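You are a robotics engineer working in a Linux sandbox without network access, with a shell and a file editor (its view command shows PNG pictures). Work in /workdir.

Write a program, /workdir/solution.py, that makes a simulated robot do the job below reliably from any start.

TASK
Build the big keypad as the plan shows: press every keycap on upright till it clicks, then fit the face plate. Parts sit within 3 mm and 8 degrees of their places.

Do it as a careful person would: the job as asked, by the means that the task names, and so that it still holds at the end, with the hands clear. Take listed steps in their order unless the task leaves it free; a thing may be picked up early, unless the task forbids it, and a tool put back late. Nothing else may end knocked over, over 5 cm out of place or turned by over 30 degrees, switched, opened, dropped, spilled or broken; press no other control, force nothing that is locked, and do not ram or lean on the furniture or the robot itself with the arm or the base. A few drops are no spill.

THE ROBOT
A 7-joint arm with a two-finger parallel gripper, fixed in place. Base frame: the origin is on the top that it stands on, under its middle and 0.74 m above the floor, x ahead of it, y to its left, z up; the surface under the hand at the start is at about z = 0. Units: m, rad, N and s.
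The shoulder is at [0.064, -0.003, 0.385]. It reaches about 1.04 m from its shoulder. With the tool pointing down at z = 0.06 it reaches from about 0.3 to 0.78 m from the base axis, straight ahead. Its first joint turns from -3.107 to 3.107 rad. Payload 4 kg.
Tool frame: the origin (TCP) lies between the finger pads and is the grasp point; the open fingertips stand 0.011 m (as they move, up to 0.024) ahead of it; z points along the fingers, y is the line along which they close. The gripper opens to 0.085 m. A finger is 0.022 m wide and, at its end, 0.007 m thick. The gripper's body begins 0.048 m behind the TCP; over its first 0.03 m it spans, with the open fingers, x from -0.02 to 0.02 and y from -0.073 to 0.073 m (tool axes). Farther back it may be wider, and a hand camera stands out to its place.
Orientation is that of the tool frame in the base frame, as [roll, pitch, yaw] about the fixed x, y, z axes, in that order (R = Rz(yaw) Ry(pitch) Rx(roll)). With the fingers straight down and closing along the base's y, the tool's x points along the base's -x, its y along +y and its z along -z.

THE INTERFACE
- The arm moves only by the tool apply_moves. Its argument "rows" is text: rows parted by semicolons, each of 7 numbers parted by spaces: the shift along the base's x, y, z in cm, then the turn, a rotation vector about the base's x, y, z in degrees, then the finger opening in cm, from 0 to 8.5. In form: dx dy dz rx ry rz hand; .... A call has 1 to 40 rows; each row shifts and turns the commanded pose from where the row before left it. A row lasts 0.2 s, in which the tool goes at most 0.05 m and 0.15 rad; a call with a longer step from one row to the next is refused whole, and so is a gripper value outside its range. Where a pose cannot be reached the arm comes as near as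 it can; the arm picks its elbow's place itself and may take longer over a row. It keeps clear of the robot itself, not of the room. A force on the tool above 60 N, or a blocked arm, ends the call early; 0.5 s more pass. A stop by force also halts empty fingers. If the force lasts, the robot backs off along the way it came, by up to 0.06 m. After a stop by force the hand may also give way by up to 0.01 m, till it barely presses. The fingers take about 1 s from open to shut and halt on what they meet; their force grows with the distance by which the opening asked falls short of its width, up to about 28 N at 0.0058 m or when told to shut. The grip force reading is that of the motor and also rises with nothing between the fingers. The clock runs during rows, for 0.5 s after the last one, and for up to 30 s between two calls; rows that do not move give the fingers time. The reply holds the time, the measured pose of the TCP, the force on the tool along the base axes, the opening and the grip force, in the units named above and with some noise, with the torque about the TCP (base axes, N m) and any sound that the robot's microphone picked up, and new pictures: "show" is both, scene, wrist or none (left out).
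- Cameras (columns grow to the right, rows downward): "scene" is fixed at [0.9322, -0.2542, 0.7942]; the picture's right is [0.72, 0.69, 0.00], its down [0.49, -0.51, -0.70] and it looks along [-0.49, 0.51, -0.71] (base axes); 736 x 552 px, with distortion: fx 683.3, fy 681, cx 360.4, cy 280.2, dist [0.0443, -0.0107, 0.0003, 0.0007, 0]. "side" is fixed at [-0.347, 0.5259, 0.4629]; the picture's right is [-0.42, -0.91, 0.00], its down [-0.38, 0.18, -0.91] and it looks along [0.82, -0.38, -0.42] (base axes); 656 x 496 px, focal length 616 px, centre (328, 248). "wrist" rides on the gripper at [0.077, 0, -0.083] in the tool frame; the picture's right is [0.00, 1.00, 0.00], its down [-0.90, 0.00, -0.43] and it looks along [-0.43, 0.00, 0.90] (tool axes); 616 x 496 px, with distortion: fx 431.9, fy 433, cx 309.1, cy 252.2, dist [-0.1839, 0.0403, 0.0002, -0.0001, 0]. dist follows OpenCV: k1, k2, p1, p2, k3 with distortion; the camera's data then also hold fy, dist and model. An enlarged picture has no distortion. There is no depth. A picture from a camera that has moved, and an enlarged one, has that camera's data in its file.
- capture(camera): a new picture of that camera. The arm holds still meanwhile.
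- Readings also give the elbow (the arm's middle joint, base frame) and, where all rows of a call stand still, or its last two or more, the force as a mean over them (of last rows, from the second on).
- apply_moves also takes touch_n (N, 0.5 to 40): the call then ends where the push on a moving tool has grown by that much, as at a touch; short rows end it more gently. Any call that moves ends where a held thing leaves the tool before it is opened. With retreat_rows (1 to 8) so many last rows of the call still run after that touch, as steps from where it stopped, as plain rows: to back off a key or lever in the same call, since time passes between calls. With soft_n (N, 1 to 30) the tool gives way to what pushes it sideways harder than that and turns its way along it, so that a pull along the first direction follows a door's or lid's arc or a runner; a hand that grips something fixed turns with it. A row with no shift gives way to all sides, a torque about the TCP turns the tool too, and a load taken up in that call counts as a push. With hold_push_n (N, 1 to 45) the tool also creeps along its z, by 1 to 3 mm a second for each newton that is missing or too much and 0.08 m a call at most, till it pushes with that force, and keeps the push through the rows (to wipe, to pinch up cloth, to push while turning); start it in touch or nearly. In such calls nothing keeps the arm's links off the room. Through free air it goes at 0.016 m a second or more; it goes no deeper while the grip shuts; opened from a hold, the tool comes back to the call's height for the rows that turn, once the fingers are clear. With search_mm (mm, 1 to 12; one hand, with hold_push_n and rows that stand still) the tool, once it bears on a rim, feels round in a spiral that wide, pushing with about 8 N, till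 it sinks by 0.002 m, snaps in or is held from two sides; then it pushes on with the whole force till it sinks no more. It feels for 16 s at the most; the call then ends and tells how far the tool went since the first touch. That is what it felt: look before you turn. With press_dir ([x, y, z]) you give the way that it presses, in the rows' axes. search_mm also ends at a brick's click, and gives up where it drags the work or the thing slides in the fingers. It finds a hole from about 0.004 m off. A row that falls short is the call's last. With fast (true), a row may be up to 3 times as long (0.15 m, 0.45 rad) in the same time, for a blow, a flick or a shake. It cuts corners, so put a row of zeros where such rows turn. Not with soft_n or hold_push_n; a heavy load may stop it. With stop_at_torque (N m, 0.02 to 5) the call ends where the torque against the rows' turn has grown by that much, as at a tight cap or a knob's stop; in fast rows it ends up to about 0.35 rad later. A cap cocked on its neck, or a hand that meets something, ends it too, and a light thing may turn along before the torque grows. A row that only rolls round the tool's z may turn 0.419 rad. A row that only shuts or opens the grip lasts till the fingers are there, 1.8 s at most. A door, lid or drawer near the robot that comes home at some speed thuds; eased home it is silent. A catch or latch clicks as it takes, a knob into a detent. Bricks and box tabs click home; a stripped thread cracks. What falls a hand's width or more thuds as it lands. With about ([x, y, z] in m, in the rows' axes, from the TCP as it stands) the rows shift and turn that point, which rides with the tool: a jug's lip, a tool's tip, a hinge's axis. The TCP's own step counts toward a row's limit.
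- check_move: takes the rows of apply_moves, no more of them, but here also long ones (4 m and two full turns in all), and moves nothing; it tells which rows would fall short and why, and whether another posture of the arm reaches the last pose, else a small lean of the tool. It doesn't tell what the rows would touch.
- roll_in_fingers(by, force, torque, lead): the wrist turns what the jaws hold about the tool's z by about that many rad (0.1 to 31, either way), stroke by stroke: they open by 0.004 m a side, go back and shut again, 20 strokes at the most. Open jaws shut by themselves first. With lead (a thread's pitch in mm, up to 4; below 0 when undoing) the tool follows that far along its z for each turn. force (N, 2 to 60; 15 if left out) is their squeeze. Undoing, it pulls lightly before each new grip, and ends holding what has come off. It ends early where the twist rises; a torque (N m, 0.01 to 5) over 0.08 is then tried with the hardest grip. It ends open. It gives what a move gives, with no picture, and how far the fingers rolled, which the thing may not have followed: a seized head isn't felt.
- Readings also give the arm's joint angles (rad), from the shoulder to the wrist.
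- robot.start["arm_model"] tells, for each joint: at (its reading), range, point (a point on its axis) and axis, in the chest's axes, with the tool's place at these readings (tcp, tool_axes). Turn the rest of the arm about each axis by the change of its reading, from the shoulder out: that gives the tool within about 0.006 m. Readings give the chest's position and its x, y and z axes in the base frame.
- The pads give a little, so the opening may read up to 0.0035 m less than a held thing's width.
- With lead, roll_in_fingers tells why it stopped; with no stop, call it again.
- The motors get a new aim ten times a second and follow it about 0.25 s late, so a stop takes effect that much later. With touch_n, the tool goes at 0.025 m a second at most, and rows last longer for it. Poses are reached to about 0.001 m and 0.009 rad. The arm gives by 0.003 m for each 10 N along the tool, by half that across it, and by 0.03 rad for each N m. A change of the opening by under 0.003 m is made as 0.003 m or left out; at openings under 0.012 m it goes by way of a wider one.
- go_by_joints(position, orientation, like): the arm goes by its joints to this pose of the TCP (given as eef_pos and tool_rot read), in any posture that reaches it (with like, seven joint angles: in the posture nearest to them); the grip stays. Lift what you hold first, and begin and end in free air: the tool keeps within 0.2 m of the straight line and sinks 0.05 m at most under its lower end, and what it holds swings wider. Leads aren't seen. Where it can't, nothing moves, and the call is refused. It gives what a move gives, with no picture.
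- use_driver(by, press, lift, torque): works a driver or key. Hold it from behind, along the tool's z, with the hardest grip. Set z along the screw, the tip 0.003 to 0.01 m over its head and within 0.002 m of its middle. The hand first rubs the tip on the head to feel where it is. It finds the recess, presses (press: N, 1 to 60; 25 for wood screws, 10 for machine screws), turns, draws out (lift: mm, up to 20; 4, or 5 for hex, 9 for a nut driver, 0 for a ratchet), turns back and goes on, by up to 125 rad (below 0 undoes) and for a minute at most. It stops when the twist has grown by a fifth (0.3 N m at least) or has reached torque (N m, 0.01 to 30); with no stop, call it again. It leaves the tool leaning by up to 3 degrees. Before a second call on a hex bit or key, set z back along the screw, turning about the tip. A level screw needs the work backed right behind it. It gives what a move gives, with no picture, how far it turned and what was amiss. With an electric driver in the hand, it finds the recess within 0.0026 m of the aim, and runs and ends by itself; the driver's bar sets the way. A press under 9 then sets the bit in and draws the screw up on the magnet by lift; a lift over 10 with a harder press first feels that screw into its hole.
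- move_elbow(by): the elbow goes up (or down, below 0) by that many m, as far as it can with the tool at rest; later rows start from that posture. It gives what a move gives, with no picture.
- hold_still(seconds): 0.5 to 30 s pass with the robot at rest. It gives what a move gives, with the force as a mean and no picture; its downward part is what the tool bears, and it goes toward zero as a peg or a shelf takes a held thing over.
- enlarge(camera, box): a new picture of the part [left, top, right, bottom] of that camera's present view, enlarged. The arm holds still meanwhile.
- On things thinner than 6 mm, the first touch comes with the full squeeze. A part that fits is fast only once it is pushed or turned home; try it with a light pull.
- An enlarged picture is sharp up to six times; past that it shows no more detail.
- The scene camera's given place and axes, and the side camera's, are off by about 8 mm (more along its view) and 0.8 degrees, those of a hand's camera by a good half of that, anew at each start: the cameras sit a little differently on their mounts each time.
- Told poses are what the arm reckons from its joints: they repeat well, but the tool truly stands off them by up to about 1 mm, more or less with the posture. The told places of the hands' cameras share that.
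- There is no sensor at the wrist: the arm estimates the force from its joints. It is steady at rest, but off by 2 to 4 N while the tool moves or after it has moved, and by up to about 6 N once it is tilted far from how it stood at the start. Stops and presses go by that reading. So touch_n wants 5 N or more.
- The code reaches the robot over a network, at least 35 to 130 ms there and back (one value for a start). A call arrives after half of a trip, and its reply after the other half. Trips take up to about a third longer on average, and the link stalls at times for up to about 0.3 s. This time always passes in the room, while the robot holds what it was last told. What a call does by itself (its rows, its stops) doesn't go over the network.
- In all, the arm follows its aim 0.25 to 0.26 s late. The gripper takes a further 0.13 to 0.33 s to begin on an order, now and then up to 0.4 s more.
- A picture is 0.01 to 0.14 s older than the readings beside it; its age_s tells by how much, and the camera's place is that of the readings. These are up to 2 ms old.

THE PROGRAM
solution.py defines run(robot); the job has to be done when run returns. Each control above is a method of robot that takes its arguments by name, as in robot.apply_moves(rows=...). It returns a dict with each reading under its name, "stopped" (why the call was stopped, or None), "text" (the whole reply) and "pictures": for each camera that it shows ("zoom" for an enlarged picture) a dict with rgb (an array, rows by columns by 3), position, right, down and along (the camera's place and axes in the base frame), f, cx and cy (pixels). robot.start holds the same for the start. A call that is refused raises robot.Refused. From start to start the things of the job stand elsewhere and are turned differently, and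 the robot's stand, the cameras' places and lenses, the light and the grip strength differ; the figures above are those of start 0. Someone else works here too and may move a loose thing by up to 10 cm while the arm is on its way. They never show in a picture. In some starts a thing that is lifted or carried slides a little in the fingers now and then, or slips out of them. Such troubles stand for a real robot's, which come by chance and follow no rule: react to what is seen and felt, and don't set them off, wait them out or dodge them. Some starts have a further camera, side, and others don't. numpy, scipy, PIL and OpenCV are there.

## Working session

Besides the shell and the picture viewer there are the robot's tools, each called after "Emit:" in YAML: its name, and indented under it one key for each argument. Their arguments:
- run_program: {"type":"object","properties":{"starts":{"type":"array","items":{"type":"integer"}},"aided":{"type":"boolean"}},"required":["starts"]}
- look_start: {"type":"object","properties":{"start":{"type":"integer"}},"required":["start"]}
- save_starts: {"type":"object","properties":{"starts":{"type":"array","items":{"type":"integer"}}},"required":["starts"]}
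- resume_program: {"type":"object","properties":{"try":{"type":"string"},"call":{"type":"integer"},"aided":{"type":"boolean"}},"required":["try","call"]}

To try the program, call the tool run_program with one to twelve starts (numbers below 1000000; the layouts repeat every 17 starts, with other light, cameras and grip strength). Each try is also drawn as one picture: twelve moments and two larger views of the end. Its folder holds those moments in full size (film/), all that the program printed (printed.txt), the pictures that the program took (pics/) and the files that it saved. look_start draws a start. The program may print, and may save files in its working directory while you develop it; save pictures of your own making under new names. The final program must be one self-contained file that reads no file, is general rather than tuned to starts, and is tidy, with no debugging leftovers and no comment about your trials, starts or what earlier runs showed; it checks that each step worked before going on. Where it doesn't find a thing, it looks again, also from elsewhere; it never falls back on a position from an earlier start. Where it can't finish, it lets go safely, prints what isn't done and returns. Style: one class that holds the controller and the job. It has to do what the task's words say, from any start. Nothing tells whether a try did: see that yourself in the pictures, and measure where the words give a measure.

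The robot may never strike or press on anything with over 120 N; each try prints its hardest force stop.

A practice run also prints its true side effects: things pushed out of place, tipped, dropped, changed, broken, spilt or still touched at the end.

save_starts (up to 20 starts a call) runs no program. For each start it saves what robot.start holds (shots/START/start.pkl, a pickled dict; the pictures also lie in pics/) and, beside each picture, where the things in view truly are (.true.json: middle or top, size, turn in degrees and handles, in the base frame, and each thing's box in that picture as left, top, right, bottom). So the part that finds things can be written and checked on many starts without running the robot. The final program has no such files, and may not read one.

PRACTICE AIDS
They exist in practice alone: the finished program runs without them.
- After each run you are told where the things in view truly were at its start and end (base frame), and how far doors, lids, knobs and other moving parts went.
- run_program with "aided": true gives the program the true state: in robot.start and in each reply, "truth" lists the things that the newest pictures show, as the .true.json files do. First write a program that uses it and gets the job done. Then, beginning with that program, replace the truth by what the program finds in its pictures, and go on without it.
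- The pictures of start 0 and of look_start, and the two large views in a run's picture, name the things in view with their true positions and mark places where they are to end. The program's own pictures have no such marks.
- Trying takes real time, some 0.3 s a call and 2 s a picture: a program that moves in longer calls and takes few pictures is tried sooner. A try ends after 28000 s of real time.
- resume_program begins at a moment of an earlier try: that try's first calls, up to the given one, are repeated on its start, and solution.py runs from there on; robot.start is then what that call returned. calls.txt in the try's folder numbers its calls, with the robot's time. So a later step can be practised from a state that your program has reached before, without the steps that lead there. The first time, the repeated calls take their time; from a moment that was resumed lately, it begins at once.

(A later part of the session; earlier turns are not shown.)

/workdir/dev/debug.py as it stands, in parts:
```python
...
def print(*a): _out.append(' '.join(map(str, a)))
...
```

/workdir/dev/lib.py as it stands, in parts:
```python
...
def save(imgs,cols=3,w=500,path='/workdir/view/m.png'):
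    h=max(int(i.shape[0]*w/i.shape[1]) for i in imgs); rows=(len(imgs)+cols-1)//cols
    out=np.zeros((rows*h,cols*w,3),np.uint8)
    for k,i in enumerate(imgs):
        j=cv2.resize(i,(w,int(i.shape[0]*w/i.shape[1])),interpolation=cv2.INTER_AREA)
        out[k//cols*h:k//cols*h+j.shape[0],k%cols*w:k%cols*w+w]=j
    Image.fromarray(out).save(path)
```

Emit:
run_program:
  starts: [400,401,402,403,404,405,406,407,408,409,410,411]

```text
start 400: the program ran to its end; ended at 568 s after 333 calls; force stops 0; side effects: none; picture: runs/027_start400/film.png
truly, at the start (base frame, m): face plate middle [0.725, 0.329, 0.018], turned 1.0 degrees; number keycap middle [0.09, 0.239, 0.012], turned 8.0 degrees; clear keycap middle [0.15, 0.239, 0.012], turned -5.0 degrees; number keycap middle [0.21, 0.239, 0.012], turned 84.0 degrees; number keycap middle [0.27, 0.239, 0.012], turned -12.0 degrees; number keycap middle [0.09, 0.311, 0.012], turned -6.0 degrees; number keycap middle [0.15, 0.311, 0.012], turned -88.0 degrees; confirm keycap middle [0.21, 0.311, 0.012], turned 4.0 degrees; number keycap middle [0.27, 0.311, 0.012], turned 14.0 degrees; number keycap middle [0.638, 0.191, 0.012], turned -6.0 degrees; number keycap middle [0.698, 0.193, 0.012], turned 7.0 degrees; cancel keycap middle [0.758, 0.194, 0.012], turned -2.0 degrees; number keycap middle [0.818, 0.195, 0.012], turned 94.0 degrees; switch board middle [0.45, 0.27, 0.029], turned 0.0 degrees; small keycap tray middle [0.18, 0.275, 0.006], turned 0.0 degrees; keypad plan middle [0.48, 0.564, 0.133], turned 2.0 degrees
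truly, at the end (base frame, m): face plate middle [0.451, 0.268, 0.052], turned 1.0 degrees; number keycap middle [0.388, 0.206, 0.042], turned 0.0 degrees; clear keycap middle [0.513, 0.249, 0.042], turned 1.0 degrees; number keycap middle [0.429, 0.29, 0.042], turned 0.0 degrees; number keycap middle [0.472, 0.206, 0.042], turned 0.0 degrees; number keycap middle [0.387, 0.248, 0.042], turned 1.0 degrees; number keycap middle [0.387, 0.29, 0.042], turned 1.0 degrees; confirm keycap middle [0.514, 0.207, 0.042], turned 1.0 degrees; number keycap middle [0.471, 0.248, 0.042], turned 1.0 degrees; number keycap middle [0.471, 0.29, 0.042], turned 0.0 degrees; number keycap middle [0.43, 0.206, 0.042], turned 0.0 degrees; cancel keycap middle [0.513, 0.291, 0.042], turned 1.0 degrees; number keycap middle [0.429, 0.248, 0.042], turned 1.0 degrees; switch board middle [0.45, 0.268, 0.029], turned 1.0 degrees; small keycap tray middle [0.18, 0.275, 0.006], turned 0.0 degrees; keypad plan middle [0.48, 0.564, 0.133], turned 2.0 degrees
The keypad is built.

start 401: the program ran to its end; ended at 474 s after 348 calls; force stops 0; side effects: none; picture: runs/027_start401/film.png
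truly, at the start (base frame, m): face plate middle [0.71, 0.324, 0.018], turned -1.0 degrees; number keycap middle [0.09, 0.239, 0.012], turned 8.0 degrees; clear keycap middle [0.15, 0.239, 0.012], turned -5.0 degrees; number keycap middle [0.21, 0.239, 0.012], turned 84.0 degrees; number keycap middle [0.27, 0.239, 0.012], turned -12.0 degrees; number keycap middle [0.09, 0.311, 0.012], turned -6.0 degrees; number keycap middle [0.15, 0.311, 0.012], turned -88.0 degrees; confirm keycap middle [0.21, 0.311, 0.012], turned 4.0 degrees; number keycap middle [0.27, 0.311, 0.012], turned 14.0 degrees; number keycap middle [0.618, 0.189, 0.012], turned -8.0 degrees; number keycap middle [0.676, 0.199, 0.012], turned -156.0 degrees; cancel keycap middle [0.738, 0.187, 0.012], turned -4.0 degrees; number keycap middle [0.814, 0.191, 0.012], turned -70.0 degrees; switch board middle [0.45, 0.27, 0.029], turned 0.0 degrees; small keycap tray middle [0.18, 0.275, 0.006], turned 0.0 degrees; large keycap tray middle [0.71, 0.29, 0.006], turned -1.0 degrees
truly, at the end (base frame, m): face plate middle [0.45, 0.27, 0.052], turned 0.0 degrees; number keycap middle [0.387, 0.208, 0.042], turned 0.0 degrees; clear keycap middle [0.513, 0.25, 0.042], turned 0.0 degrees; number keycap middle [0.429, 0.292, 0.042], turned 0.0 degrees; number keycap middle [0.471, 0.208, 0.042], turned 0.0 degrees; number keycap middle [0.387, 0.25, 0.042], turned 0.0 degrees; number keycap middle [0.387, 0.292, 0.042], turned 0.0 degrees; confirm keycap middle [0.513, 0.208, 0.042], turned 0.0 degrees; number keycap middle [0.471, 0.25, 0.042], turned 0.0 degrees; number keycap middle [0.471, 0.292, 0.042], turned 0.0 degrees; number keycap middle [0.429, 0.208, 0.042], turned 0.0 degrees; cancel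 keycap middle [0.513, 0.292, 0.042], turned 0.0 degrees; number keycap middle [0.429, 0.25, 0.042], turned 1.0 degrees; switch board middle [0.45, 0.27, 0.029], turned 0.0 degrees; small keycap tray middle [0.18, 0.275, 0.006], turned 0.0 degrees; keypad plan middle [0.47, 0.56, 0.133], turned 2.0 degrees
The keypad is built.

start 402: the program ran to its end; ended at 505 s after 354 calls; force stops 0; side effects: none; picture: runs/027_start402/film.png
truly, at the start (base frame, m): face plate middle [0.714, 0.335, 0.018], turned 3.0 degrees; number keycap middle [0.091, 0.246, 0.012], turned 4.0 degrees; clear keycap middle [0.151, 0.242, 0.012], turned -9.0 degrees; number keycap middle [0.211, 0.239, 0.012], turned 80.0 degrees; number keycap middle [0.271, 0.235, 0.012], turned -16.0 degrees; number keycap middle [0.095, 0.318, 0.012], turned -10.0 degrees; number keycap middle [0.155, 0.314, 0.012], turned -92.0 degrees; confirm keycap middle [0.215, 0.311, 0.012], turned 0.0 degrees; number keycap middle [0.275, 0.307, 0.012], turned 10.0 degrees; number keycap middle [0.632, 0.194, 0.012], turned -4.0 degrees; number keycap middle [0.679, 0.2, 0.012], turned 106.0 degrees; cancel keycap middle [0.757, 0.179, 0.012], turned 175.0 degrees; number keycap middle [0.824, 0.186, 0.012], turned 154.0 degrees; switch board middle [0.45, 0.27, 0.029], turned 0.0 degrees; small keycap tray middle [0.183, 0.277, 0.006], turned -4.0 degrees; large keycap tray middle [0.716, 0.301, 0.006], turned 3.0 degrees
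truly, at the end (base frame, m): face plate middle [0.45, 0.269, 0.052], turned 0.0 degrees; number keycap middle [0.387, 0.207, 0.042], turned 0.0 degrees; clear keycap middle [0.513, 0.249, 0.042], turned 0.0 degrees; number keycap middle [0.429, 0.291, 0.042], turned 0.0 degrees; number keycap middle [0.471, 0.207, 0.042], turned 0.0 degrees; number keycap middle [0.387, 0.249, 0.042], turned 0.0 degrees; number keycap middle [0.387, 0.291, 0.042], turned 1.0 degrees; confirm keycap middle [0.513, 0.207, 0.042], turned 0.0 degrees; number keycap middle [0.471, 0.249, 0.042], turned 0.0 degrees; number keycap middle [0.471, 0.291, 0.042], turned 0.0 degrees; number keycap middle [0.429, 0.207, 0.042], turned 0.0 degrees; cancel keycap middle [0.513, 0.291, 0.042], turned 0.0 degrees; number keycap middle [0.429, 0.249, 0.042], turned 0.0 degrees; switch board middle [0.45, 0.269, 0.029], turned 0.0 degrees; small keycap tray middle [0.183, 0.276, 0.006], turned -4.0 degrees; keypad plan middle [0.46, 0.572, 0.133], turned 0.0 degrees
The keypad is built.

start 403: the program ran to its end; ended at 468 s after 341 calls; force stops 0; side effects: none; picture: runs/027_start403/film.png
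truly, at the start (base frame, m): face plate middle [0.72, 0.339, 0.018], turned 0.0 degrees; number keycap middle [0.09, 0.239, 0.012], turned 8.0 degrees; clear keycap middle [0.15, 0.239, 0.012], turned -5.0 degrees; number keycap middle [0.21, 0.239, 0.012], turned 84.0 degrees; number keycap middle [0.27, 0.239, 0.012], turned -12.0 degrees; number keycap middle [0.09, 0.311, 0.012], turned -6.0 degrees; number keycap middle [0.15, 0.311, 0.012], turned -88.0 degrees; confirm keycap middle [0.21, 0.311, 0.012], turned 4.0 degrees; number keycap middle [0.27, 0.311, 0.012], turned 14.0 degrees; number keycap middle [0.63, 0.203, 0.012], turned -7.0 degrees; number keycap middle [0.688, 0.192, 0.012], turned -99.0 degrees; cancel keycap middle [0.75, 0.203, 0.012], turned -3.0 degrees; number keycap middle [0.866, 0.183, 0.008], turned -5.0 degrees; switch board middle [0.45, 0.27, 0.029], turned 0.0 degrees; small keycap tray middle [0.18, 0.275, 0.006], turned 0.0 degrees; keypad plan middle [0.455, 0.572, 0.133], turned 0.0 degrees
truly, at the end (base frame, m): face plate middle [0.451, 0.269, 0.052], turned 0.0 degrees; number keycap middle [0.387, 0.207, 0.042], turned 0.0 degrees; clear keycap middle [0.513, 0.249, 0.042], turned 0.0 degrees; number keycap middle [0.429, 0.291, 0.042], turned 0.0 degrees; number keycap middle [0.471, 0.207, 0.042], turned 0.0 degrees; number keycap middle [0.387, 0.249, 0.042], turned 0.0 degrees; number keycap middle [0.387, 0.291, 0.042], turned 0.0 degrees; confirm keycap middle [0.513, 0.207, 0.042], turned 0.0 degrees; number keycap middle [0.471, 0.249, 0.042], turned 0.0 degrees; number keycap middle [0.471, 0.291, 0.042], turned 0.0 degrees; number keycap middle [0.429, 0.207, 0.042], turned 0.0 degrees; cancel keycap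 middle [0.513, 0.291, 0.042], turned 0.0 degrees; number keycap middle [0.429, 0.249, 0.042], turned 1.0 degrees; switch board middle [0.45, 0.269, 0.029], turned 0.0 degrees; small keycap tray middle [0.18, 0.275, 0.006], turned 0.0 degrees; keypad plan middle [0.455, 0.572, 0.133], turned 0.0 degrees
The keypad is built.

start 404: the program ran to its end; ended at 548 s after 392 calls; force stops 0; side effects: none; picture: runs/027_start404/film.png
truly, at the start (base frame, m): face plate middle [0.759, 0.346, 0.018], turned 0.0 degrees; number keycap middle [0.14, 0.239, 0.012], turned 8.0 degrees; clear keycap middle [0.2, 0.239, 0.012], turned -5.0 degrees; number keycap middle [0.26, 0.239, 0.012], turned 84.0 degrees; number keycap middle [0.32, 0.239, 0.012], turned -12.0 degrees; number keycap middle [0.14, 0.311, 0.012], turned -6.0 degrees; number keycap middle [0.2, 0.311, 0.012], turned -88.0 degrees; confirm keycap middle [0.26, 0.311, 0.012], turned 4.0 degrees; number keycap middle [0.32, 0.311, 0.012], turned 14.0 degrees; number keycap middle [0.668, 0.211, 0.012], turned -7.0 degrees; number keycap middle [0.907, 0.198, 0.008], turned -97.0 degrees; cancel keycap middle [0.788, 0.21, 0.012], turned -3.0 degrees; number keycap middle [0.744, 0.1, 0.008], turned -87.0 degrees; switch board middle [0.5, 0.27, 0.029], turned 0.0 degrees; large keycap tray middle [0.759, 0.312, 0.006], turned 0.0 degrees
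truly, at the end (base frame, m): face plate middle [0.501, 0.27, 0.052], turned 0.0 degrees; number keycap middle [0.437, 0.208, 0.042], turned 0.0 degrees; clear keycap middle [0.563, 0.249, 0.042], turned 0.0 degrees; number keycap middle [0.479, 0.292, 0.042], turned 0.0 degrees; number keycap middle [0.521, 0.207, 0.042], turned 0.0 degrees; number keycap middle [0.437, 0.25, 0.042], turned 0.0 degrees; number keycap middle [0.437, 0.292, 0.042], turned 0.0 degrees; confirm keycap middle [0.563, 0.207, 0.042], turned 0.0 degrees; number keycap middle [0.521, 0.249, 0.042], turned 0.0 degrees; number keycap middle [0.521, 0.291, 0.042], turned 0.0 degrees; number keycap middle [0.479, 0.208, 0.042], turned 0.0 degrees; cancel keycap middle [0.563, 0.291, 0.042], turned 0.0 degrees; number keycap middle [0.479, 0.25, 0.042], turned 0.0 degrees; switch board middle [0.5, 0.269, 0.029], turned 0.0 degrees; small keycap tray middle [0.23, 0.275, 0.006], turned 0.0 degrees; keypad plan middle [0.5, 0.569, 0.133], turned 0.0 degrees
The keypad is built.

start 405: the program ran to its end; ended at 460 s after 334 calls; force stops 0; side effects: none; picture: runs/027_start405/film.png
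truly, at the start (base frame, m): face plate middle [0.708, 0.33, 0.018], turned 2.0 degrees; number keycap middle [0.09, 0.239, 0.012], turned 8.0 degrees; clear keycap middle [0.15, 0.239, 0.012], turned -5.0 degrees; number keycap middle [0.21, 0.239, 0.012], turned 84.0 degrees; number keycap middle [0.27, 0.239, 0.012], turned -12.0 degrees; number keycap middle [0.09, 0.311, 0.012], turned -6.0 degrees; number keycap middle [0.15, 0.311, 0.012], turned -88.0 degrees; confirm keycap middle [0.21, 0.311, 0.012], turned 4.0 degrees; number keycap middle [0.27, 0.311, 0.012], turned 14.0 degrees; number keycap middle [0.623, 0.191, 0.012], turned -5.0 degrees; number keycap middle [0.683, 0.193, 0.012], turned 8.0 degrees; cancel keycap middle [0.743, 0.196, 0.012], turned -1.0 degrees; number keycap middle [0.878, 0.264, 0.008], turned 126.0 degrees; keypad plan middle [0.45, 0.57, 0.133], turned 0.0 degrees; switch board middle [0.45, 0.27, 0.029], turned 0.0 degrees; small keycap tray middle [0.18, 0.275, 0.006], turned 0.0 degrees
truly, at the end (base frame, m): face plate middle [0.45, 0.27, 0.052], turned 0.0 degrees; number keycap middle [0.387, 0.207, 0.042], turned -1.0 degrees; clear keycap middle [0.513, 0.25, 0.042], turned 0.0 degrees; number keycap middle [0.429, 0.291, 0.042], turned 0.0 degrees; number keycap middle [0.471, 0.207, 0.042], turned 0.0 degrees; number keycap middle [0.387, 0.249, 0.042], turned 0.0 degrees; number keycap middle [0.387, 0.291, 0.042], turned 0.0 degrees; confirm keycap middle [0.513, 0.208, 0.042], turned 0.0 degrees; number keycap middle [0.471, 0.249, 0.042], turned 0.0 degrees; number keycap middle [0.471, 0.291, 0.042], turned 0.0 degrees; number keycap middle [0.429, 0.207, 0.042], turned 0.0 degrees; cancel keycap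 middle [0.513, 0.292, 0.042], turned 0.0 degrees; number keycap middle [0.429, 0.249, 0.042], turned 0.0 degrees; switch board middle [0.45, 0.269, 0.029], turned 0.0 degrees; small keycap tray middle [0.18, 0.275, 0.006], turned 0.0 degrees; keypad plan middle [0.45, 0.57, 0.133], turned 0.0 degrees
The keypad is built.

start 406: the program ran to its end; ended at 520 s after 366 calls; force stops 0; side effects: none; picture: runs/027_start406/film.png
truly, at the start (base frame, m): face plate middle [0.709, 0.324, 0.018], turned -2.0 degrees; number keycap middle [0.09, 0.239, 0.012], turned 8.0 degrees; clear keycap middle [0.15, 0.239, 0.012], turned -5.0 degrees; number keycap middle [0.21, 0.239, 0.012], turned 84.0 degrees; number keycap middle [0.27, 0.239, 0.012], turned -12.0 degrees; number keycap middle [0.09, 0.311, 0.012], turned -6.0 degrees; number keycap middle [0.15, 0.311, 0.012], turned -88.0 degrees; confirm keycap middle [0.21, 0.311, 0.012], turned 4.0 degrees; number keycap middle [0.27, 0.311, 0.012], turned 14.0 degrees; number keycap middle [0.613, 0.192, 0.012], turned -9.0 degrees; number keycap middle [0.877, 0.261, 0.008], turned -121.0 degrees; cancel keycap middle [0.776, 0.176, 0.012], turned 119.0 degrees; number keycap middle [0.869, 0.156, 0.008], turned -92.0 degrees; switch board middle [0.45, 0.27, 0.029], turned 0.0 degrees
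truly, at the end (base frame, m): face plate middle [0.45, 0.269, 0.052], turned 0.0 degrees; number keycap middle [0.387, 0.207, 0.042], turned 0.0 degrees; clear keycap middle [0.513, 0.249, 0.042], turned 0.0 degrees; number keycap middle [0.429, 0.291, 0.042], turned 1.0 degrees; number keycap middle [0.471, 0.207, 0.042], turned 0.0 degrees; number keycap middle [0.387, 0.249, 0.042], turned 0.0 degrees; number keycap middle [0.387, 0.291, 0.042], turned 0.0 degrees; confirm keycap middle [0.513, 0.207, 0.042], turned 0.0 degrees; number keycap middle [0.471, 0.249, 0.042], turned 0.0 degrees; number keycap middle [0.471, 0.291, 0.042], turned 0.0 degrees; number keycap middle [0.429, 0.207, 0.042], turned 0.0 degrees; cancel keycap middle [0.513, 0.291, 0.042], turned 0.0 degrees; number keycap middle [0.429, 0.249, 0.042], turned 0.0 degrees; switch board middle [0.45, 0.269, 0.029], turned 0.0 degrees; small keycap tray middle [0.18, 0.275, 0.006], turned 0.0 degrees; keypad plan middle [0.488, 0.563, 0.133], turned 1.0 degrees
The keypad is built.

start 407: the program ran to its end; ended at 470 s after 339 calls; force stops 0; side effects: none; picture: runs/027_start407/film.png
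truly, at the start (base frame, m): face plate middle [0.721, 0.335, 0.018], turned -1.0 degrees; number keycap middle [0.09, 0.239, 0.012], turned 8.0 degrees; clear keycap middle [0.15, 0.239, 0.012], turned -5.0 degrees; number keycap middle [0.21, 0.239, 0.012], turned 84.0 degrees; number keycap middle [0.27, 0.239, 0.012], turned -12.0 degrees; number keycap middle [0.09, 0.311, 0.012], turned -6.0 degrees; number keycap middle [0.15, 0.311, 0.012], turned -88.0 degrees; confirm keycap middle [0.21, 0.311, 0.012], turned 4.0 degrees; number keycap middle [0.27, 0.311, 0.012], turned 14.0 degrees; number keycap middle [0.629, 0.2, 0.012], turned -8.0 degrees; number keycap middle [0.689, 0.199, 0.012], turned 5.0 degrees; cancel keycap middle [0.754, 0.18, 0.012], turned 122.0 degrees; number keycap middle [0.809, 0.198, 0.012], turned 92.0 degrees; small keycap tray middle [0.18, 0.275, 0.006], turned 0.0 degrees; switch board middle [0.45, 0.27, 0.029], turned 0.0 degrees; keypad plan middle [0.45, 0.57, 0.133], turned 0.0 degrees
truly, at the end (base frame, m): face plate middle [0.45, 0.269, 0.052], turned 0.0 degrees; number keycap middle [0.388, 0.207, 0.042], turned 0.0 degrees; clear keycap middle [0.514, 0.249, 0.042], turned 0.0 degrees; number keycap middle [0.429, 0.291, 0.042], turned 0.0 degrees; number keycap middle [0.472, 0.207, 0.042], turned 0.0 degrees; number keycap middle [0.388, 0.249, 0.042], turned 1.0 degrees; number keycap middle [0.387, 0.291, 0.042], turned 1.0 degrees; confirm keycap middle [0.514, 0.207, 0.042], turned 0.0 degrees; number keycap middle [0.472, 0.249, 0.042], turned 0.0 degrees; number keycap middle [0.471, 0.291, 0.042], turned 0.0 degrees; number keycap middle [0.43, 0.207, 0.042], turned 1.0 degrees; cancel keycap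 middle [0.513, 0.291, 0.042], turned 0.0 degrees; number keycap middle [0.43, 0.249, 0.042], turned 0.0 degrees; switch board middle [0.45, 0.269, 0.029], turned 0.0 degrees; small keycap tray middle [0.18, 0.275, 0.006], turned 0.0 degrees; keypad plan middle [0.45, 0.57, 0.133], turned 0.0 degrees
The keypad is built.

start 408: the program ran to its end; ended at 466 s after 329 calls; force stops 0; side effects: none; picture: runs/027_start408/film.png
truly, at the start (base frame, m): face plate middle [0.712, 0.33, 0.018], turned 0.0 degrees; number keycap middle [0.09, 0.239, 0.012], turned 8.0 degrees; clear keycap middle [0.15, 0.239, 0.012], turned -5.0 degrees; number keycap middle [0.21, 0.239, 0.012], turned 84.0 degrees; number keycap middle [0.27, 0.239, 0.012], turned -12.0 degrees; number keycap middle [0.09, 0.311, 0.012], turned -6.0 degrees; number keycap middle [0.15, 0.311, 0.012], turned -88.0 degrees; confirm keycap middle [0.21, 0.311, 0.012], turned 4.0 degrees; number keycap middle [0.27, 0.311, 0.012], turned 14.0 degrees; number keycap middle [0.621, 0.195, 0.012], turned -7.0 degrees; number keycap middle [0.681, 0.194, 0.012], turned 6.0 degrees; cancel keycap middle [0.741, 0.194, 0.012], turned -3.0 degrees; number keycap middle [0.801, 0.193, 0.012], turned 93.0 degrees; switch board middle [0.45, 0.27, 0.029], turned 0.0 degrees; keypad plan middle [0.439, 0.555, 0.133], turned 0.0 degrees; small keycap tray middle [0.18, 0.275, 0.006], turned 0.0 degrees
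truly, at the end (base frame, m): face plate middle [0.451, 0.268, 0.052], turned 1.0 degrees; number keycap middle [0.388, 0.206, 0.042], turned 0.0 degrees; clear keycap middle [0.514, 0.249, 0.042], turned 0.0 degrees; number keycap middle [0.429, 0.29, 0.042], turned 0.0 degrees; number keycap middle [0.472, 0.206, 0.042], turned 0.0 degrees; number keycap middle [0.388, 0.248, 0.042], turned 0.0 degrees; number keycap middle [0.387, 0.29, 0.042], turned 0.0 degrees; confirm keycap middle [0.514, 0.207, 0.042], turned 1.0 degrees; number keycap middle [0.472, 0.248, 0.042], turned 0.0 degrees; number keycap middle [0.471, 0.29, 0.042], turned 0.0 degrees; number keycap middle [0.43, 0.206, 0.042], turned 0.0 degrees; cancel keycap middle [0.513, 0.291, 0.042], turned 1.0 degrees; number keycap middle [0.43, 0.248, 0.042], turned 0.0 degrees; switch board middle [0.45, 0.268, 0.029], turned 0.0 degrees; small keycap tray middle [0.18, 0.275, 0.006], turned 0.0 degrees; keypad plan middle [0.439, 0.555, 0.133], turned 0.0 degrees
The keypad is built.

start 409: the program ran to its end; ended at 468 s after 346 calls; force stops 0; side effects: none; picture: runs/027_start409/film.png
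truly, at the start (base frame, m): face plate middle [0.328, -0.67, 0.018], turned -89.0 degrees; number keycap middle [0.239, -0.04, 0.012], turned -82.0 degrees; clear keycap middle [0.239, -0.1, 0.012], turned -95.0 degrees; number keycap middle [0.239, -0.16, 0.012], turned -6.0 degrees; number keycap middle [0.239, -0.22, 0.012], turned -102.0 degrees; number keycap middle [0.311, -0.04, 0.012], turned -96.0 degrees; number keycap middle [0.311, -0.1, 0.012], turned -178.0 degrees; confirm keycap middle [0.311, -0.16, 0.012], turned -86.0 degrees; number keycap middle [0.311, -0.22, 0.012], turned -76.0 degrees; number keycap middle [0.19, -0.583, 0.012], turned -96.0 degrees; number keycap middle [0.191, -0.643, 0.012], turned -83.0 degrees; cancel keycap middle [0.192, -0.703, 0.012], turned -92.0 degrees; number keycap middle [0.194, -0.763, 0.012], turned 4.0 degrees; switch board middle [0.27, -0.4, 0.029], turned -90.0 degrees; small keycap tray middle [0.275, -0.13, 0.006], turned -90.0 degrees
truly, at the end (base frame, m): face plate middle [0.271, -0.4, 0.052], turned -90.0 degrees; number keycap middle [0.209, -0.336, 0.042], turned -90.0 degrees; clear keycap middle [0.25, -0.462, 0.042], turned -90.0 degrees; number keycap middle [0.293, -0.378, 0.042], turned -89.0 degrees; number keycap middle [0.208, -0.42, 0.042], turned -90.0 degrees; number keycap middle [0.251, -0.336, 0.042], turned -90.0 degrees; number keycap middle [0.293, -0.336, 0.042], turned -90.0 degrees; confirm keycap middle [0.208, -0.462, 0.042], turned -90.0 degrees; number keycap middle [0.25, -0.42, 0.042], turned -90.0 degrees; number keycap middle [0.292, -0.42, 0.042], turned -90.0 degrees; number keycap middle [0.209, -0.378, 0.042], turned -91.0 degrees; cancel keycap middle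 [0.292, -0.462, 0.042], turned -90.0 degrees; number keycap middle [0.251, -0.378, 0.042], turned -90.0 degrees; switch board middle [0.271, -0.399, 0.029], turned -90.0 degrees; small keycap tray middle [0.275, -0.13, 0.006], turned -90.0 degrees; keypad plan middle [0.558, -0.387, 0.133], turned -90.0 degrees
The keypad is built.

start 410: the program ran to its end; ended at 476 s after 333 calls; force stops 0; side effects: none; picture: runs/027_start410/film.png
truly, at the start (base frame, m): face plate middle [0.724, 0.333, 0.018], turned -3.0 degrees; number keycap middle [0.09, 0.239, 0.012], turned 8.0 degrees; clear keycap middle [0.15, 0.239, 0.012], turned -5.0 degrees; number keycap middle [0.21, 0.239, 0.012], turned 84.0 degrees; number keycap middle [0.27, 0.239, 0.012], turned -12.0 degrees; number keycap middle [0.09, 0.311, 0.012], turned -6.0 degrees; number keycap middle [0.15, 0.311, 0.012], turned -88.0 degrees; confirm keycap middle [0.21, 0.311, 0.012], turned 4.0 degrees; number keycap middle [0.27, 0.311, 0.012], turned 14.0 degrees; number keycap middle [0.626, 0.203, 0.012], turned -10.0 degrees; number keycap middle [0.686, 0.199, 0.012], turned 3.0 degrees; cancel keycap middle [0.746, 0.196, 0.012], turned -6.0 degrees; number keycap middle [0.806, 0.192, 0.012], turned 90.0 degrees; switch board middle [0.45, 0.27, 0.029], turned 0.0 degrees; large keycap tray middle [0.722, 0.299, 0.006], turned -3.0 degrees
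truly, at the end (base frame, m): face plate middle [0.45, 0.269, 0.052], turned 0.0 degrees; number keycap middle [0.386, 0.207, 0.042], turned 0.0 degrees; clear keycap middle [0.512, 0.249, 0.042], turned 0.0 degrees; number keycap middle [0.428, 0.291, 0.042], turned 0.0 degrees; number keycap middle [0.47, 0.207, 0.042], turned 0.0 degrees; number keycap middle [0.386, 0.249, 0.042], turned 1.0 degrees; number keycap middle [0.386, 0.291, 0.042], turned 0.0 degrees; confirm keycap middle [0.512, 0.207, 0.042], turned 0.0 degrees; number keycap middle [0.47, 0.249, 0.042], turned 0.0 degrees; number keycap middle [0.47, 0.291, 0.042], turned 0.0 degrees; number keycap middle [0.428, 0.207, 0.042], turned 0.0 degrees; cancel keycap middle [0.512, 0.291, 0.042], turned 0.0 degrees; number keycap middle [0.428, 0.249, 0.042], turned 1.0 degrees; switch board middle [0.449, 0.269, 0.029], turned 0.0 degrees; small keycap tray middle [0.18, 0.275, 0.006], turned 0.0 degrees; keypad plan middle [0.441, 0.566, 0.133], turned 0.0 degrees
The keypad is built.

start 411: the program ran to its end; ended at 477 s after 339 calls; force stops 0; side effects: none; picture: runs/027_start411/film.png
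truly, at the start (base frame, m): face plate middle [0.719, 0.345, 0.018], turned -1.0 degrees; number keycap middle [0.09, 0.243, 0.012], turned 6.0 degrees; clear keycap middle [0.15, 0.241, 0.012], turned -7.0 degrees; number keycap middle [0.21, 0.238, 0.012], turned 82.0 degrees; number keycap middle [0.27, 0.236, 0.012], turned -14.0 degrees; number keycap middle [0.092, 0.315, 0.012], turned -8.0 degrees; number keycap middle [0.152, 0.312, 0.012], turned -90.0 degrees; confirm keycap middle [0.212, 0.31, 0.012], turned 2.0 degrees; number keycap middle [0.272, 0.308, 0.012], turned 12.0 degrees; number keycap middle [0.628, 0.21, 0.012], turned -8.0 degrees; number keycap middle [0.681, 0.218, 0.012], turned -83.0 degrees; cancel keycap middle [0.759, 0.189, 0.012], turned -148.0 degrees; number keycap middle [0.82, 0.22, 0.012], turned 28.0 degrees; switch board middle [0.45, 0.27, 0.029], turned 0.0 degrees; keypad plan middle [0.45, 0.57, 0.133], turned 0.0 degrees; small keycap tray middle [0.181, 0.275, 0.006], turned -2.0 degrees
truly, at the end (base frame, m): face plate middle [0.45, 0.269, 0.052], turned 0.0 degrees; number keycap middle [0.387, 0.207, 0.042], turned 0.0 degrees; clear keycap middle [0.513, 0.249, 0.042], turned 1.0 degrees; number keycap middle [0.429, 0.291, 0.042], turned 0.0 degrees; number keycap middle [0.471, 0.207, 0.042], turned 0.0 degrees; number keycap middle [0.387, 0.249, 0.042], turned 0.0 degrees; number keycap middle [0.387, 0.291, 0.042], turned 0.0 degrees; confirm keycap middle [0.513, 0.207, 0.042], turned 0.0 degrees; number keycap middle [0.471, 0.249, 0.042], turned 0.0 degrees; number keycap middle [0.471, 0.291, 0.042], turned 0.0 degrees; number keycap middle [0.429, 0.207, 0.042], turned 0.0 degrees; cancel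 keycap middle [0.513, 0.291, 0.042], turned 0.0 degrees; number keycap middle [0.429, 0.249, 0.042], turned 0.0 degrees; switch board middle [0.45, 0.269, 0.029], turned 0.0 degrees; small keycap tray middle [0.181, 0.275, 0.006], turned -2.0 degrees; keypad plan middle [0.45, 0.57, 0.133], turned 0.0 degrees
The keypad is built.
```

```bash
cd /workdir/runs; ls 027_start404 027_start404/film; sed -n '1,3p;40,46p' 027_start404/calls.txt | cut -c1-260; for d in 027_*; do echo "$d zooms $(grep -c enlarge $d/calls.txt) captures $(grep -c capture $d/calls.txt) pushes $(grep -c hold_push $d/calls.txt) left $(grep -c -i 'left the' $d/calls.txt) printed: $(cat $d/printed.txt | tr '\n' ' ' | cut -c1-100)"; done
python3 - <<'EOF'
from PIL import Image
import glob
fs=sorted(glob.glob('/workdir/runs/027_*/film.png'))
out=Image.new('RGB',(4*400,3*322))
for i,f in enumerate(fs):
    last=sorted(glob.glob(f[:-8]+'pics/*_wrist.png'),key=lambda p:int(p.split('/')[-1].split('_')[0]))[-1]
    out.paste(Image.open(last).convert('RGB').resize((400,322),Image.LANCZOS),(i%4*400,i//4*322))
out.save('/workdir/view/ends_027.png')
EOF
```

```text
027_start404:
calls.txt
film
film.png
pics
printed.txt
solution.py

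027_start404/film:
00_0s.png
01_19s.png
02_53s.png
03_79s.png
04_104s.png
05_135s.png
06_178s.png
07_227s.png
08_288s.png
09_357s.png
10_468s.png
11_548s.png
1 0.1 s capture
2 2.0 s move_elbow
3 2.1 s check_move
40 60.9 s check_move
41 66.5 s apply_moves
42 66.6 s enlarge
43 69.5 s apply_moves
44 71.1 s apply_moves
45 72.5 s apply_moves
46 73.9 s apply_moves
027_start400 zooms 32 captures 28 pushes 0 left 0 printed: The keypad is built. 
027_start401 zooms 36 captures 28 pushes 0 left 0 printed: The keypad is built. 
027_start402 zooms 35 captures 30 pushes 0 left 0 printed: The keypad is built. 
027_start403 zooms 35 captures 28 pushes 0 left 0 printed: The keypad is built. 
027_start404 zooms 38 captures 36 pushes 0 left 0 printed: The keypad is built. 
027_start405 zooms 33 captures 28 pushes 0 left 0 printed: The keypad is built. 
027_start406 zooms 36 captures 30 pushes 0 left 0 printed: The keypad is built. 
027_start407 zooms 35 captures 28 pushes 0 left 0 printed: The keypad is built. 
027_start408 zooms 33 captures 29 pushes 0 left 0 printed: The keypad is built. 
027_start409 zooms 35 captures 28 pushes 0 left 0 printed: The keypad is built. 
027_start410 zooms 34 captures 28 pushes 0 left 0 printed: The keypad is built. 
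027_start411 zooms 34 captures 29 pushes 0 left 0 printed: The keypad is built. 
```

View /workdir/view/ends_027.png

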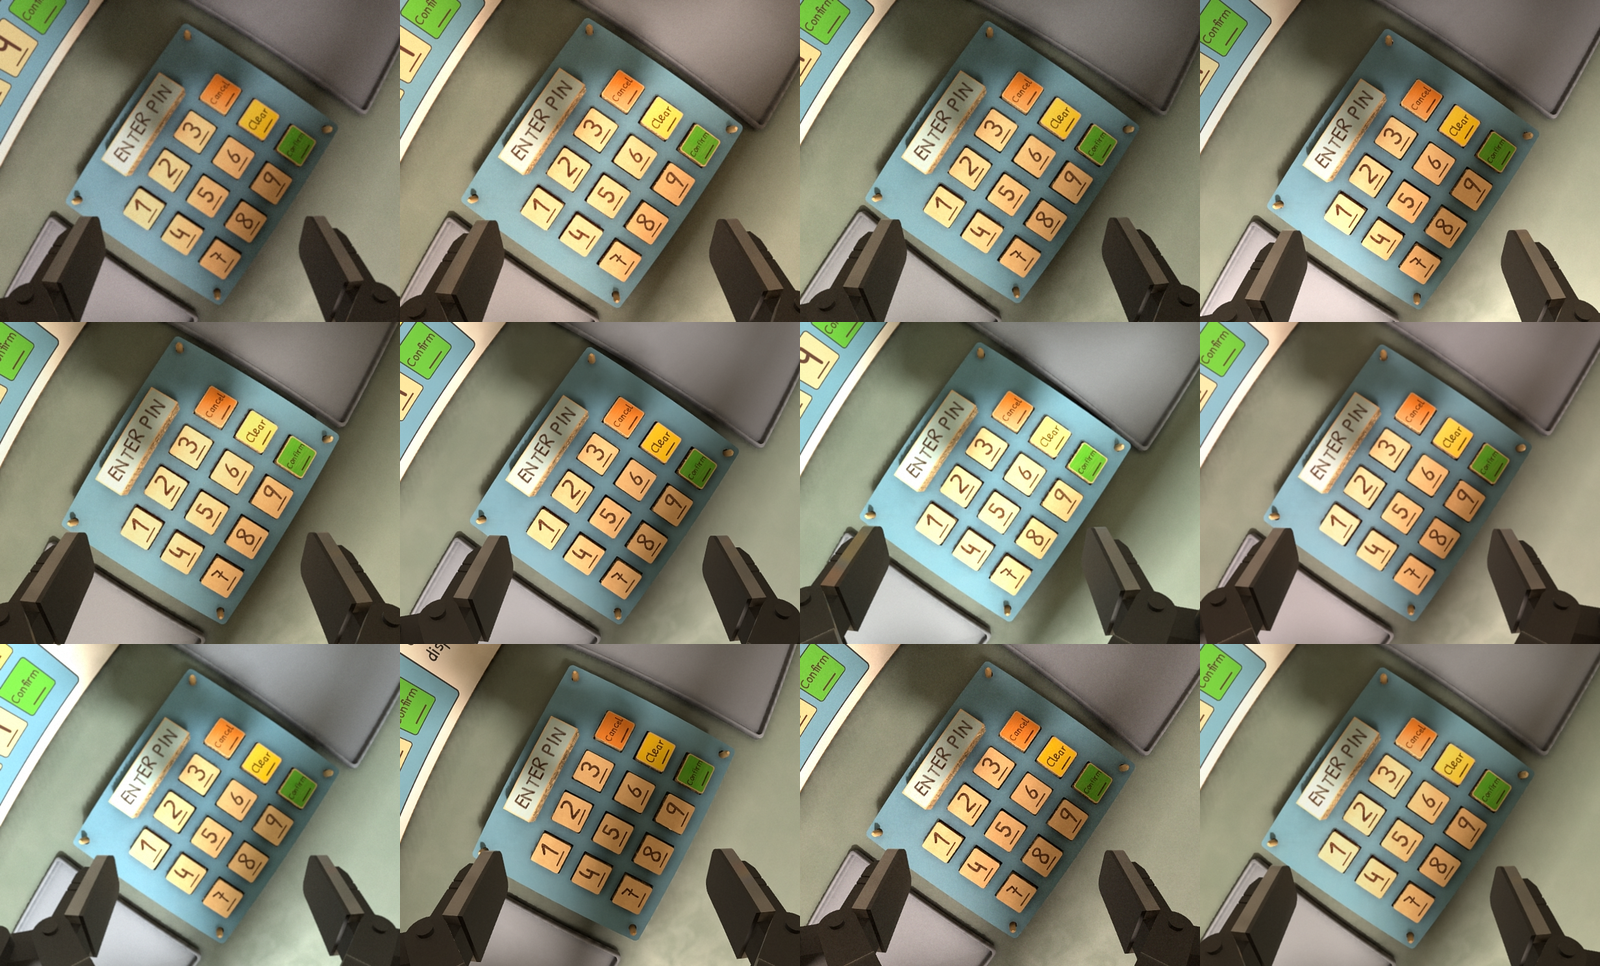

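```bash
cd /workdir/runs; python3 - <<'EOF'
from PIL import Image, ImageDraw
import glob
for d in sorted(glob.glob('027_*')):
    fs=sorted(glob.glob(d+'/pics/*.png'),key=lambda p:int(p.split('/')[-1].split('_')[0]))
    print(d[-3:],''.join({'wrist':'w','zoom':'z','scene':'S','side':'D'}[f.split('_')[-1][:-4]] for f in fs if '/000_' not in f))
T=[l.split() for l in open('027_start400/calls.txt')]
print('400 long calls',[(b[0],b[3],round(float(b[1])-float(a[1]))) for a,b in zip(T,T[1:]) if float(b[1])-float(a[1])>12])
fs=[f for f in sorted(glob.glob('027_start404/pics/*_wrist.png'),key=lambda p:int(p.split('/')[-1].split('_')[0])) if '/000_' not in f][5:]
out=Image.new('RGB',(6*250,5*201))
for i,f in enumerate(fs[:30]):
    im=Image.open(f).convert('RGB').resize((250,201),Image.LANCZOS); ImageDraw.Draw(im).text((3,3),f.split('/')[-1][:3],fill=(255,255,0)); out.paste(im,(i%6*250,i//6*201))
out.save('/workdir/view/m.png')
EOF
```

```text
400 Swwwwwwwwzwzzzwzzzwzzzwzzwzzzwzzzwzzzwzzwzzwzzzwzzwzwzwwwwww
401 Swwwwwwwwzwzzzwzzzwzzzwzzzwzzzwzzzwzzzwzzzwzzzwzzzwzzwzzwzwwwwww
402 Swwwwwwwwzwzzzwzzzwzzzwzzwzwzzwzzzwzzzwzzwzzzwzzzwzzzwzzwzwwwwwww
403 Swwwwwwwwzwzzzwzzwzzzwzzzwzzzwzzzwzzzwzzwzzzwzzzwzzzwzzwzwwwwww
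404 Swwwwwwwwwwwzwzzzwzwzzzwzzzwzzzwzzzwzzzwzzzwzzzwzzzwzzzwzzwwzwzzwzwwwwwwww
405 Swwwwwwwwzwzzzwzzwzzzwzzwzzzwzzzwzzzwzzzwzzzwzzwzzzwzwzwwwwww
406 Swwwwwwwwzwzzzwzzzwzzzwzzwzzzwzzzwzzzwzzwzzzwzzzwzzzwwzwzzwzwwwwww
407 Swwwwwwwwzwzzzwzzzwzzzwzzzwzzzwzzzwzzwzzzwzzzwzzzwzzzwzwzwwwwww
408 Swwwwwwwwzwzzwzwzzwzzzwzzwzzzwzzzwzzzwzzwzzzwzzzwzzwzzwzwwwwww
409 Swwwwwwwwzwzzzwzzzwzzzwzzwzzwzzzwzzzwzzzwzzzwzzzwzzzwzzwzwwwwww
410 Swwwwwwwwzwzzzwzzzwzzwzzzwzzzwzzwzzwzzzwzzzwzzzwzzzwzzwzwwwwww
411 Swwwwwwwwzwzzzwzwzzzwzzzwzzwzzzwzzzwzzzwzzwzzzwzzwzzzwzwzwwwwww
400 long calls []
```

View /workdir/view/m.png

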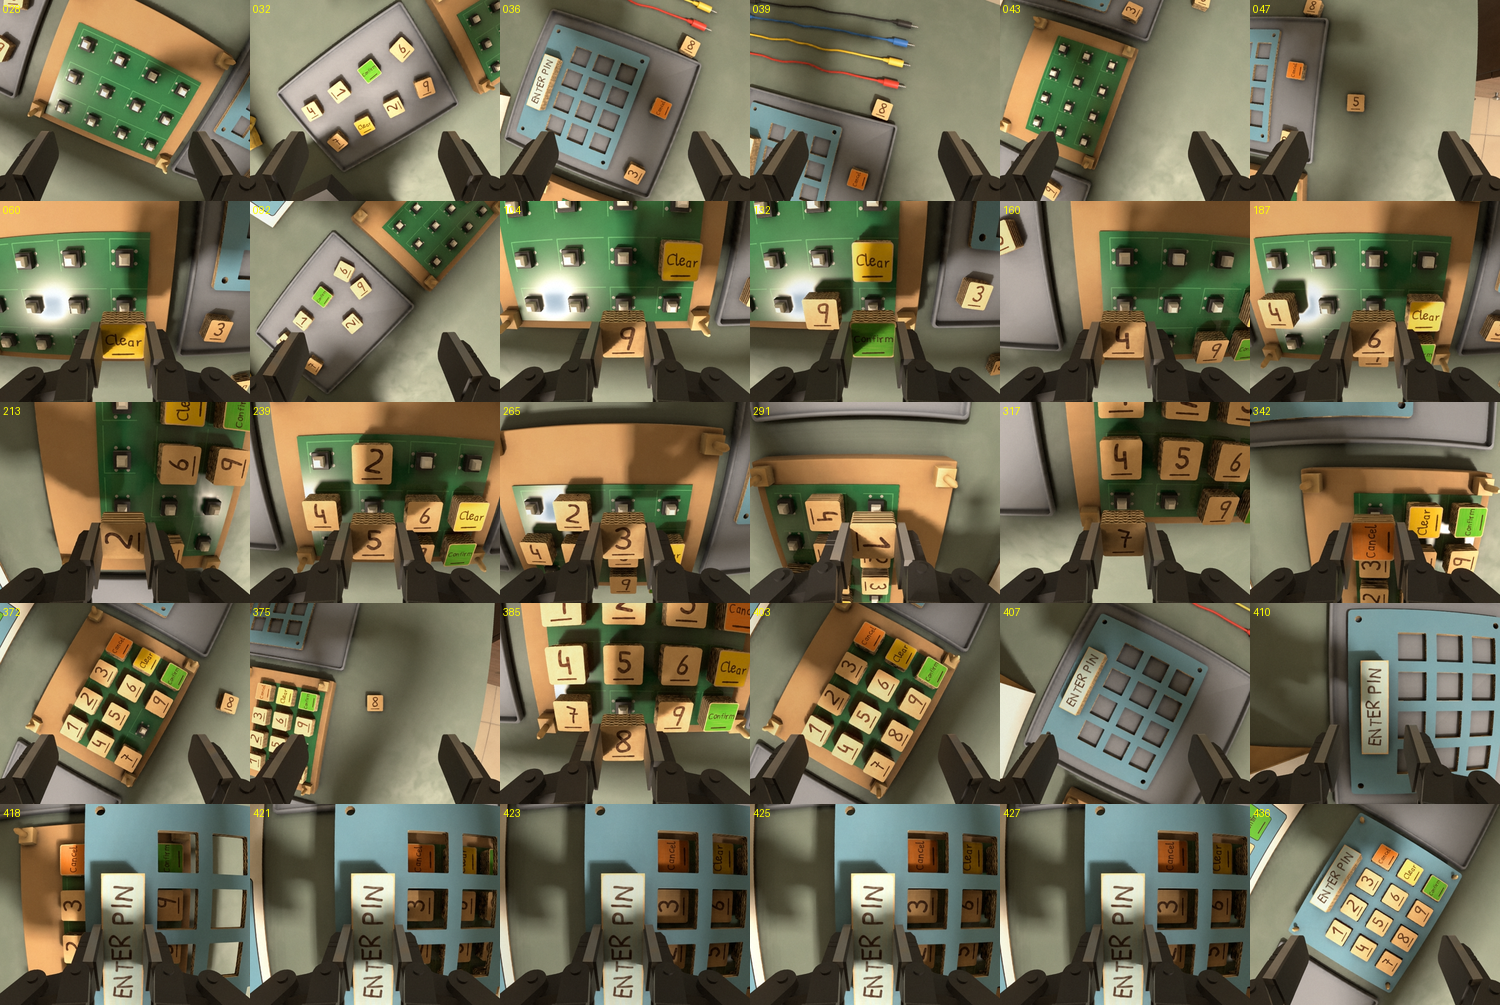

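```bash
cd /workdir/runs; python3 - <<'EOF'
from PIL import Image, ImageDraw
import glob,re
rows=[]
for st,pat in (('402','zwzwzz'),('406','zwwzw'),('408','zwzwzz'),('411','zwzwzz')):
    fs=[f for f in sorted(glob.glob('027_start%s/pics/*.png'%st),key=lambda p:int(p.split('/')[-1].split('_')[0])) if '/000_' not in f]
    s=''.join({'wrist':'w','zoom':'z','scene':'S','side':'D'}[f.split('_')[-1][:-4]] for f in fs)
    i=s.index(pat,10); rows.append([fs[7],fs[8]]+fs[i:i+4])
out=Image.new('RGB',(6*230,4*185))
for r,row in enumerate(rows):
    for c,f in enumerate(row):
        im=Image.open(f).convert('RGB').resize((230,185),Image.LANCZOS); ImageDraw.Draw(im).text((3,3),f[9:12]+' '+f.split('/')[-1][:3],fill=(255,255,0)); out.paste(im,(c*230,r*185))
out.save('/workdir/view/m.png')
EOF
cmp /workdir/solution.py 027_start400/solution.py && echo "solution.py is the file that was run"; grep -c "KEY_DROPS\|_Proxy" /workdir/solution.py
```

```text
solution.py is the file that was run
0
```

View /workdir/view/m.png

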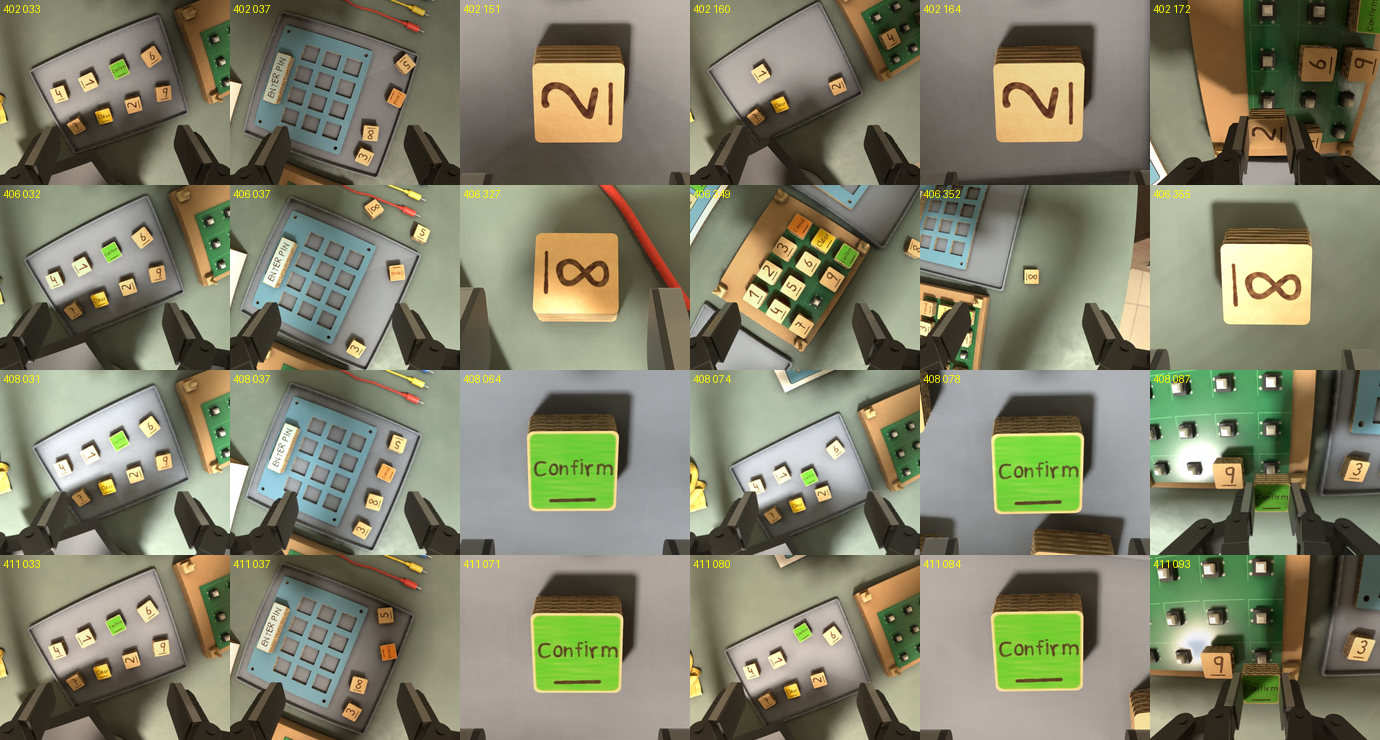

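```bash
cd /workdir/runs; python3 - <<'EOF'
import glob
for st,pic in (('402',151),('408',64),('411',71)):
    T=[l.split() for l in open('027_start%s/calls.txt'%st)]
    fs=[f for f in sorted(glob.glob('027_start%s/pics/*.png'%st),key=lambda p:int(p.split('/')[-1].split('_')[0])) if '/000_' not in f]
    k=[int(f.split('/')[-1].split('_')[0]) for f in fs].index(pic)
    n=[i for i,t in enumerate(T) if t[3] in('capture','enlarge')][k]
    print(st,' '.join('%s:%s(%.1f)'%(b[0],b[3][:5],float(b[1])-float(a[1])) for a,b in zip(T[n-1:n+20],T[n:n+21])))
EOF
cd /workdir/dev; python3 odd.py 018 | cut -c1-200 | head -12
```

```text
402 127:enlar(0.1) 128:apply(2.9) 129:apply(1.5) 130:apply(1.4) 131:apply(1.5) 132:apply(1.2) 133:check(0.0) 134:apply(2.0) 135:captu(0.1) 136:check(4.9) 137:apply(3.2) 138:enlar(0.0) 139:apply(2.9) 140:apply(1.6) 141:apply(1.3) 142:apply(1.4) 143:check(0.1) 144:apply(3.1) 145:captu(0.1) 146:enlar(0.1) 147:apply(1.9)
408 52:enlar(0.1) 53:apply(3.0) 54:apply(1.6) 55:apply(1.3) 56:apply(1.6) 57:apply(1.1) 58:check(0.1) 59:apply(2.4) 60:captu(0.0) 61:check(4.7) 62:apply(2.8) 63:enlar(0.1) 64:apply(2.9) 65:apply(1.6) 66:apply(1.3) 67:apply(1.4) 68:check(0.1) 69:apply(3.1) 70:captu(0.1) 71:enlar(0.1) 72:apply(2.2)
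411 58:enlar(0.1) 59:apply(3.0) 60:apply(1.7) 61:apply(1.4) 62:apply(1.5) 63:apply(1.0) 64:check(0.1) 65:apply(2.0) 66:captu(0.0) 67:check(4.8) 68:apply(3.1) 69:enlar(0.1) 70:apply(3.0) 71:apply(1.5) 72:apply(1.2) 73:apply(1.4) 74:check(0.0) 75:apply(3.0) 76:captu(0.1) 77:enlar(0.1) 78:apply(1.9)
start200 snaps 12 looks 5 put_down_here#300 set_aside#296 find_board_again#306 press_on(8)#296 put_down_here#364 | slides |
start201 snaps 12 looks 3 put_down_here#67 set_aside#64 find_board_again#73 press_on(Confirm)#64 grasp(plan)#237 take_up_stance#323 put_down_here#378 | slides Clear#305:2.4mm/3 |
start202 snaps 12 looks 2 take_up_stance#291 take_up_stance#294 take_up_stance#296 take_up_stance#298 put_down_here#302 set_aside#290 find_board_again#308 press_on(8)#290 put_down_here#366 | slides |
start203 snaps 12 looks 2 put_down_here#337 | slides |
start204 snaps 12 looks 2 put_down_here#337 | slides |
start205 snaps 12 looks 2 put_down_here#315 | slides |
start206 snaps 12 looks 2 put_down_here#350 | slides |
start207 snaps 12 looks 2 put_down_here#338 | slides 4#115:2.0mm/1 |
start208 snaps 12 looks 2 put_down_here#343 | slides |
start209 snaps 12 looks 3 grasp(plan)#34 put_down_here#342 | slides |
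start210 snaps 12 looks 2 put_down_here#67 set_aside#64 find_board_again#73 press_on(Confirm)#64 lay_plate()#356 put_down_here#372 find_board_again#378 put_down_here#408 | slides 4#111:1.9mm/1 7#273:0
start211 snaps 12 looks 2 put_down_here#325 | slides |
```

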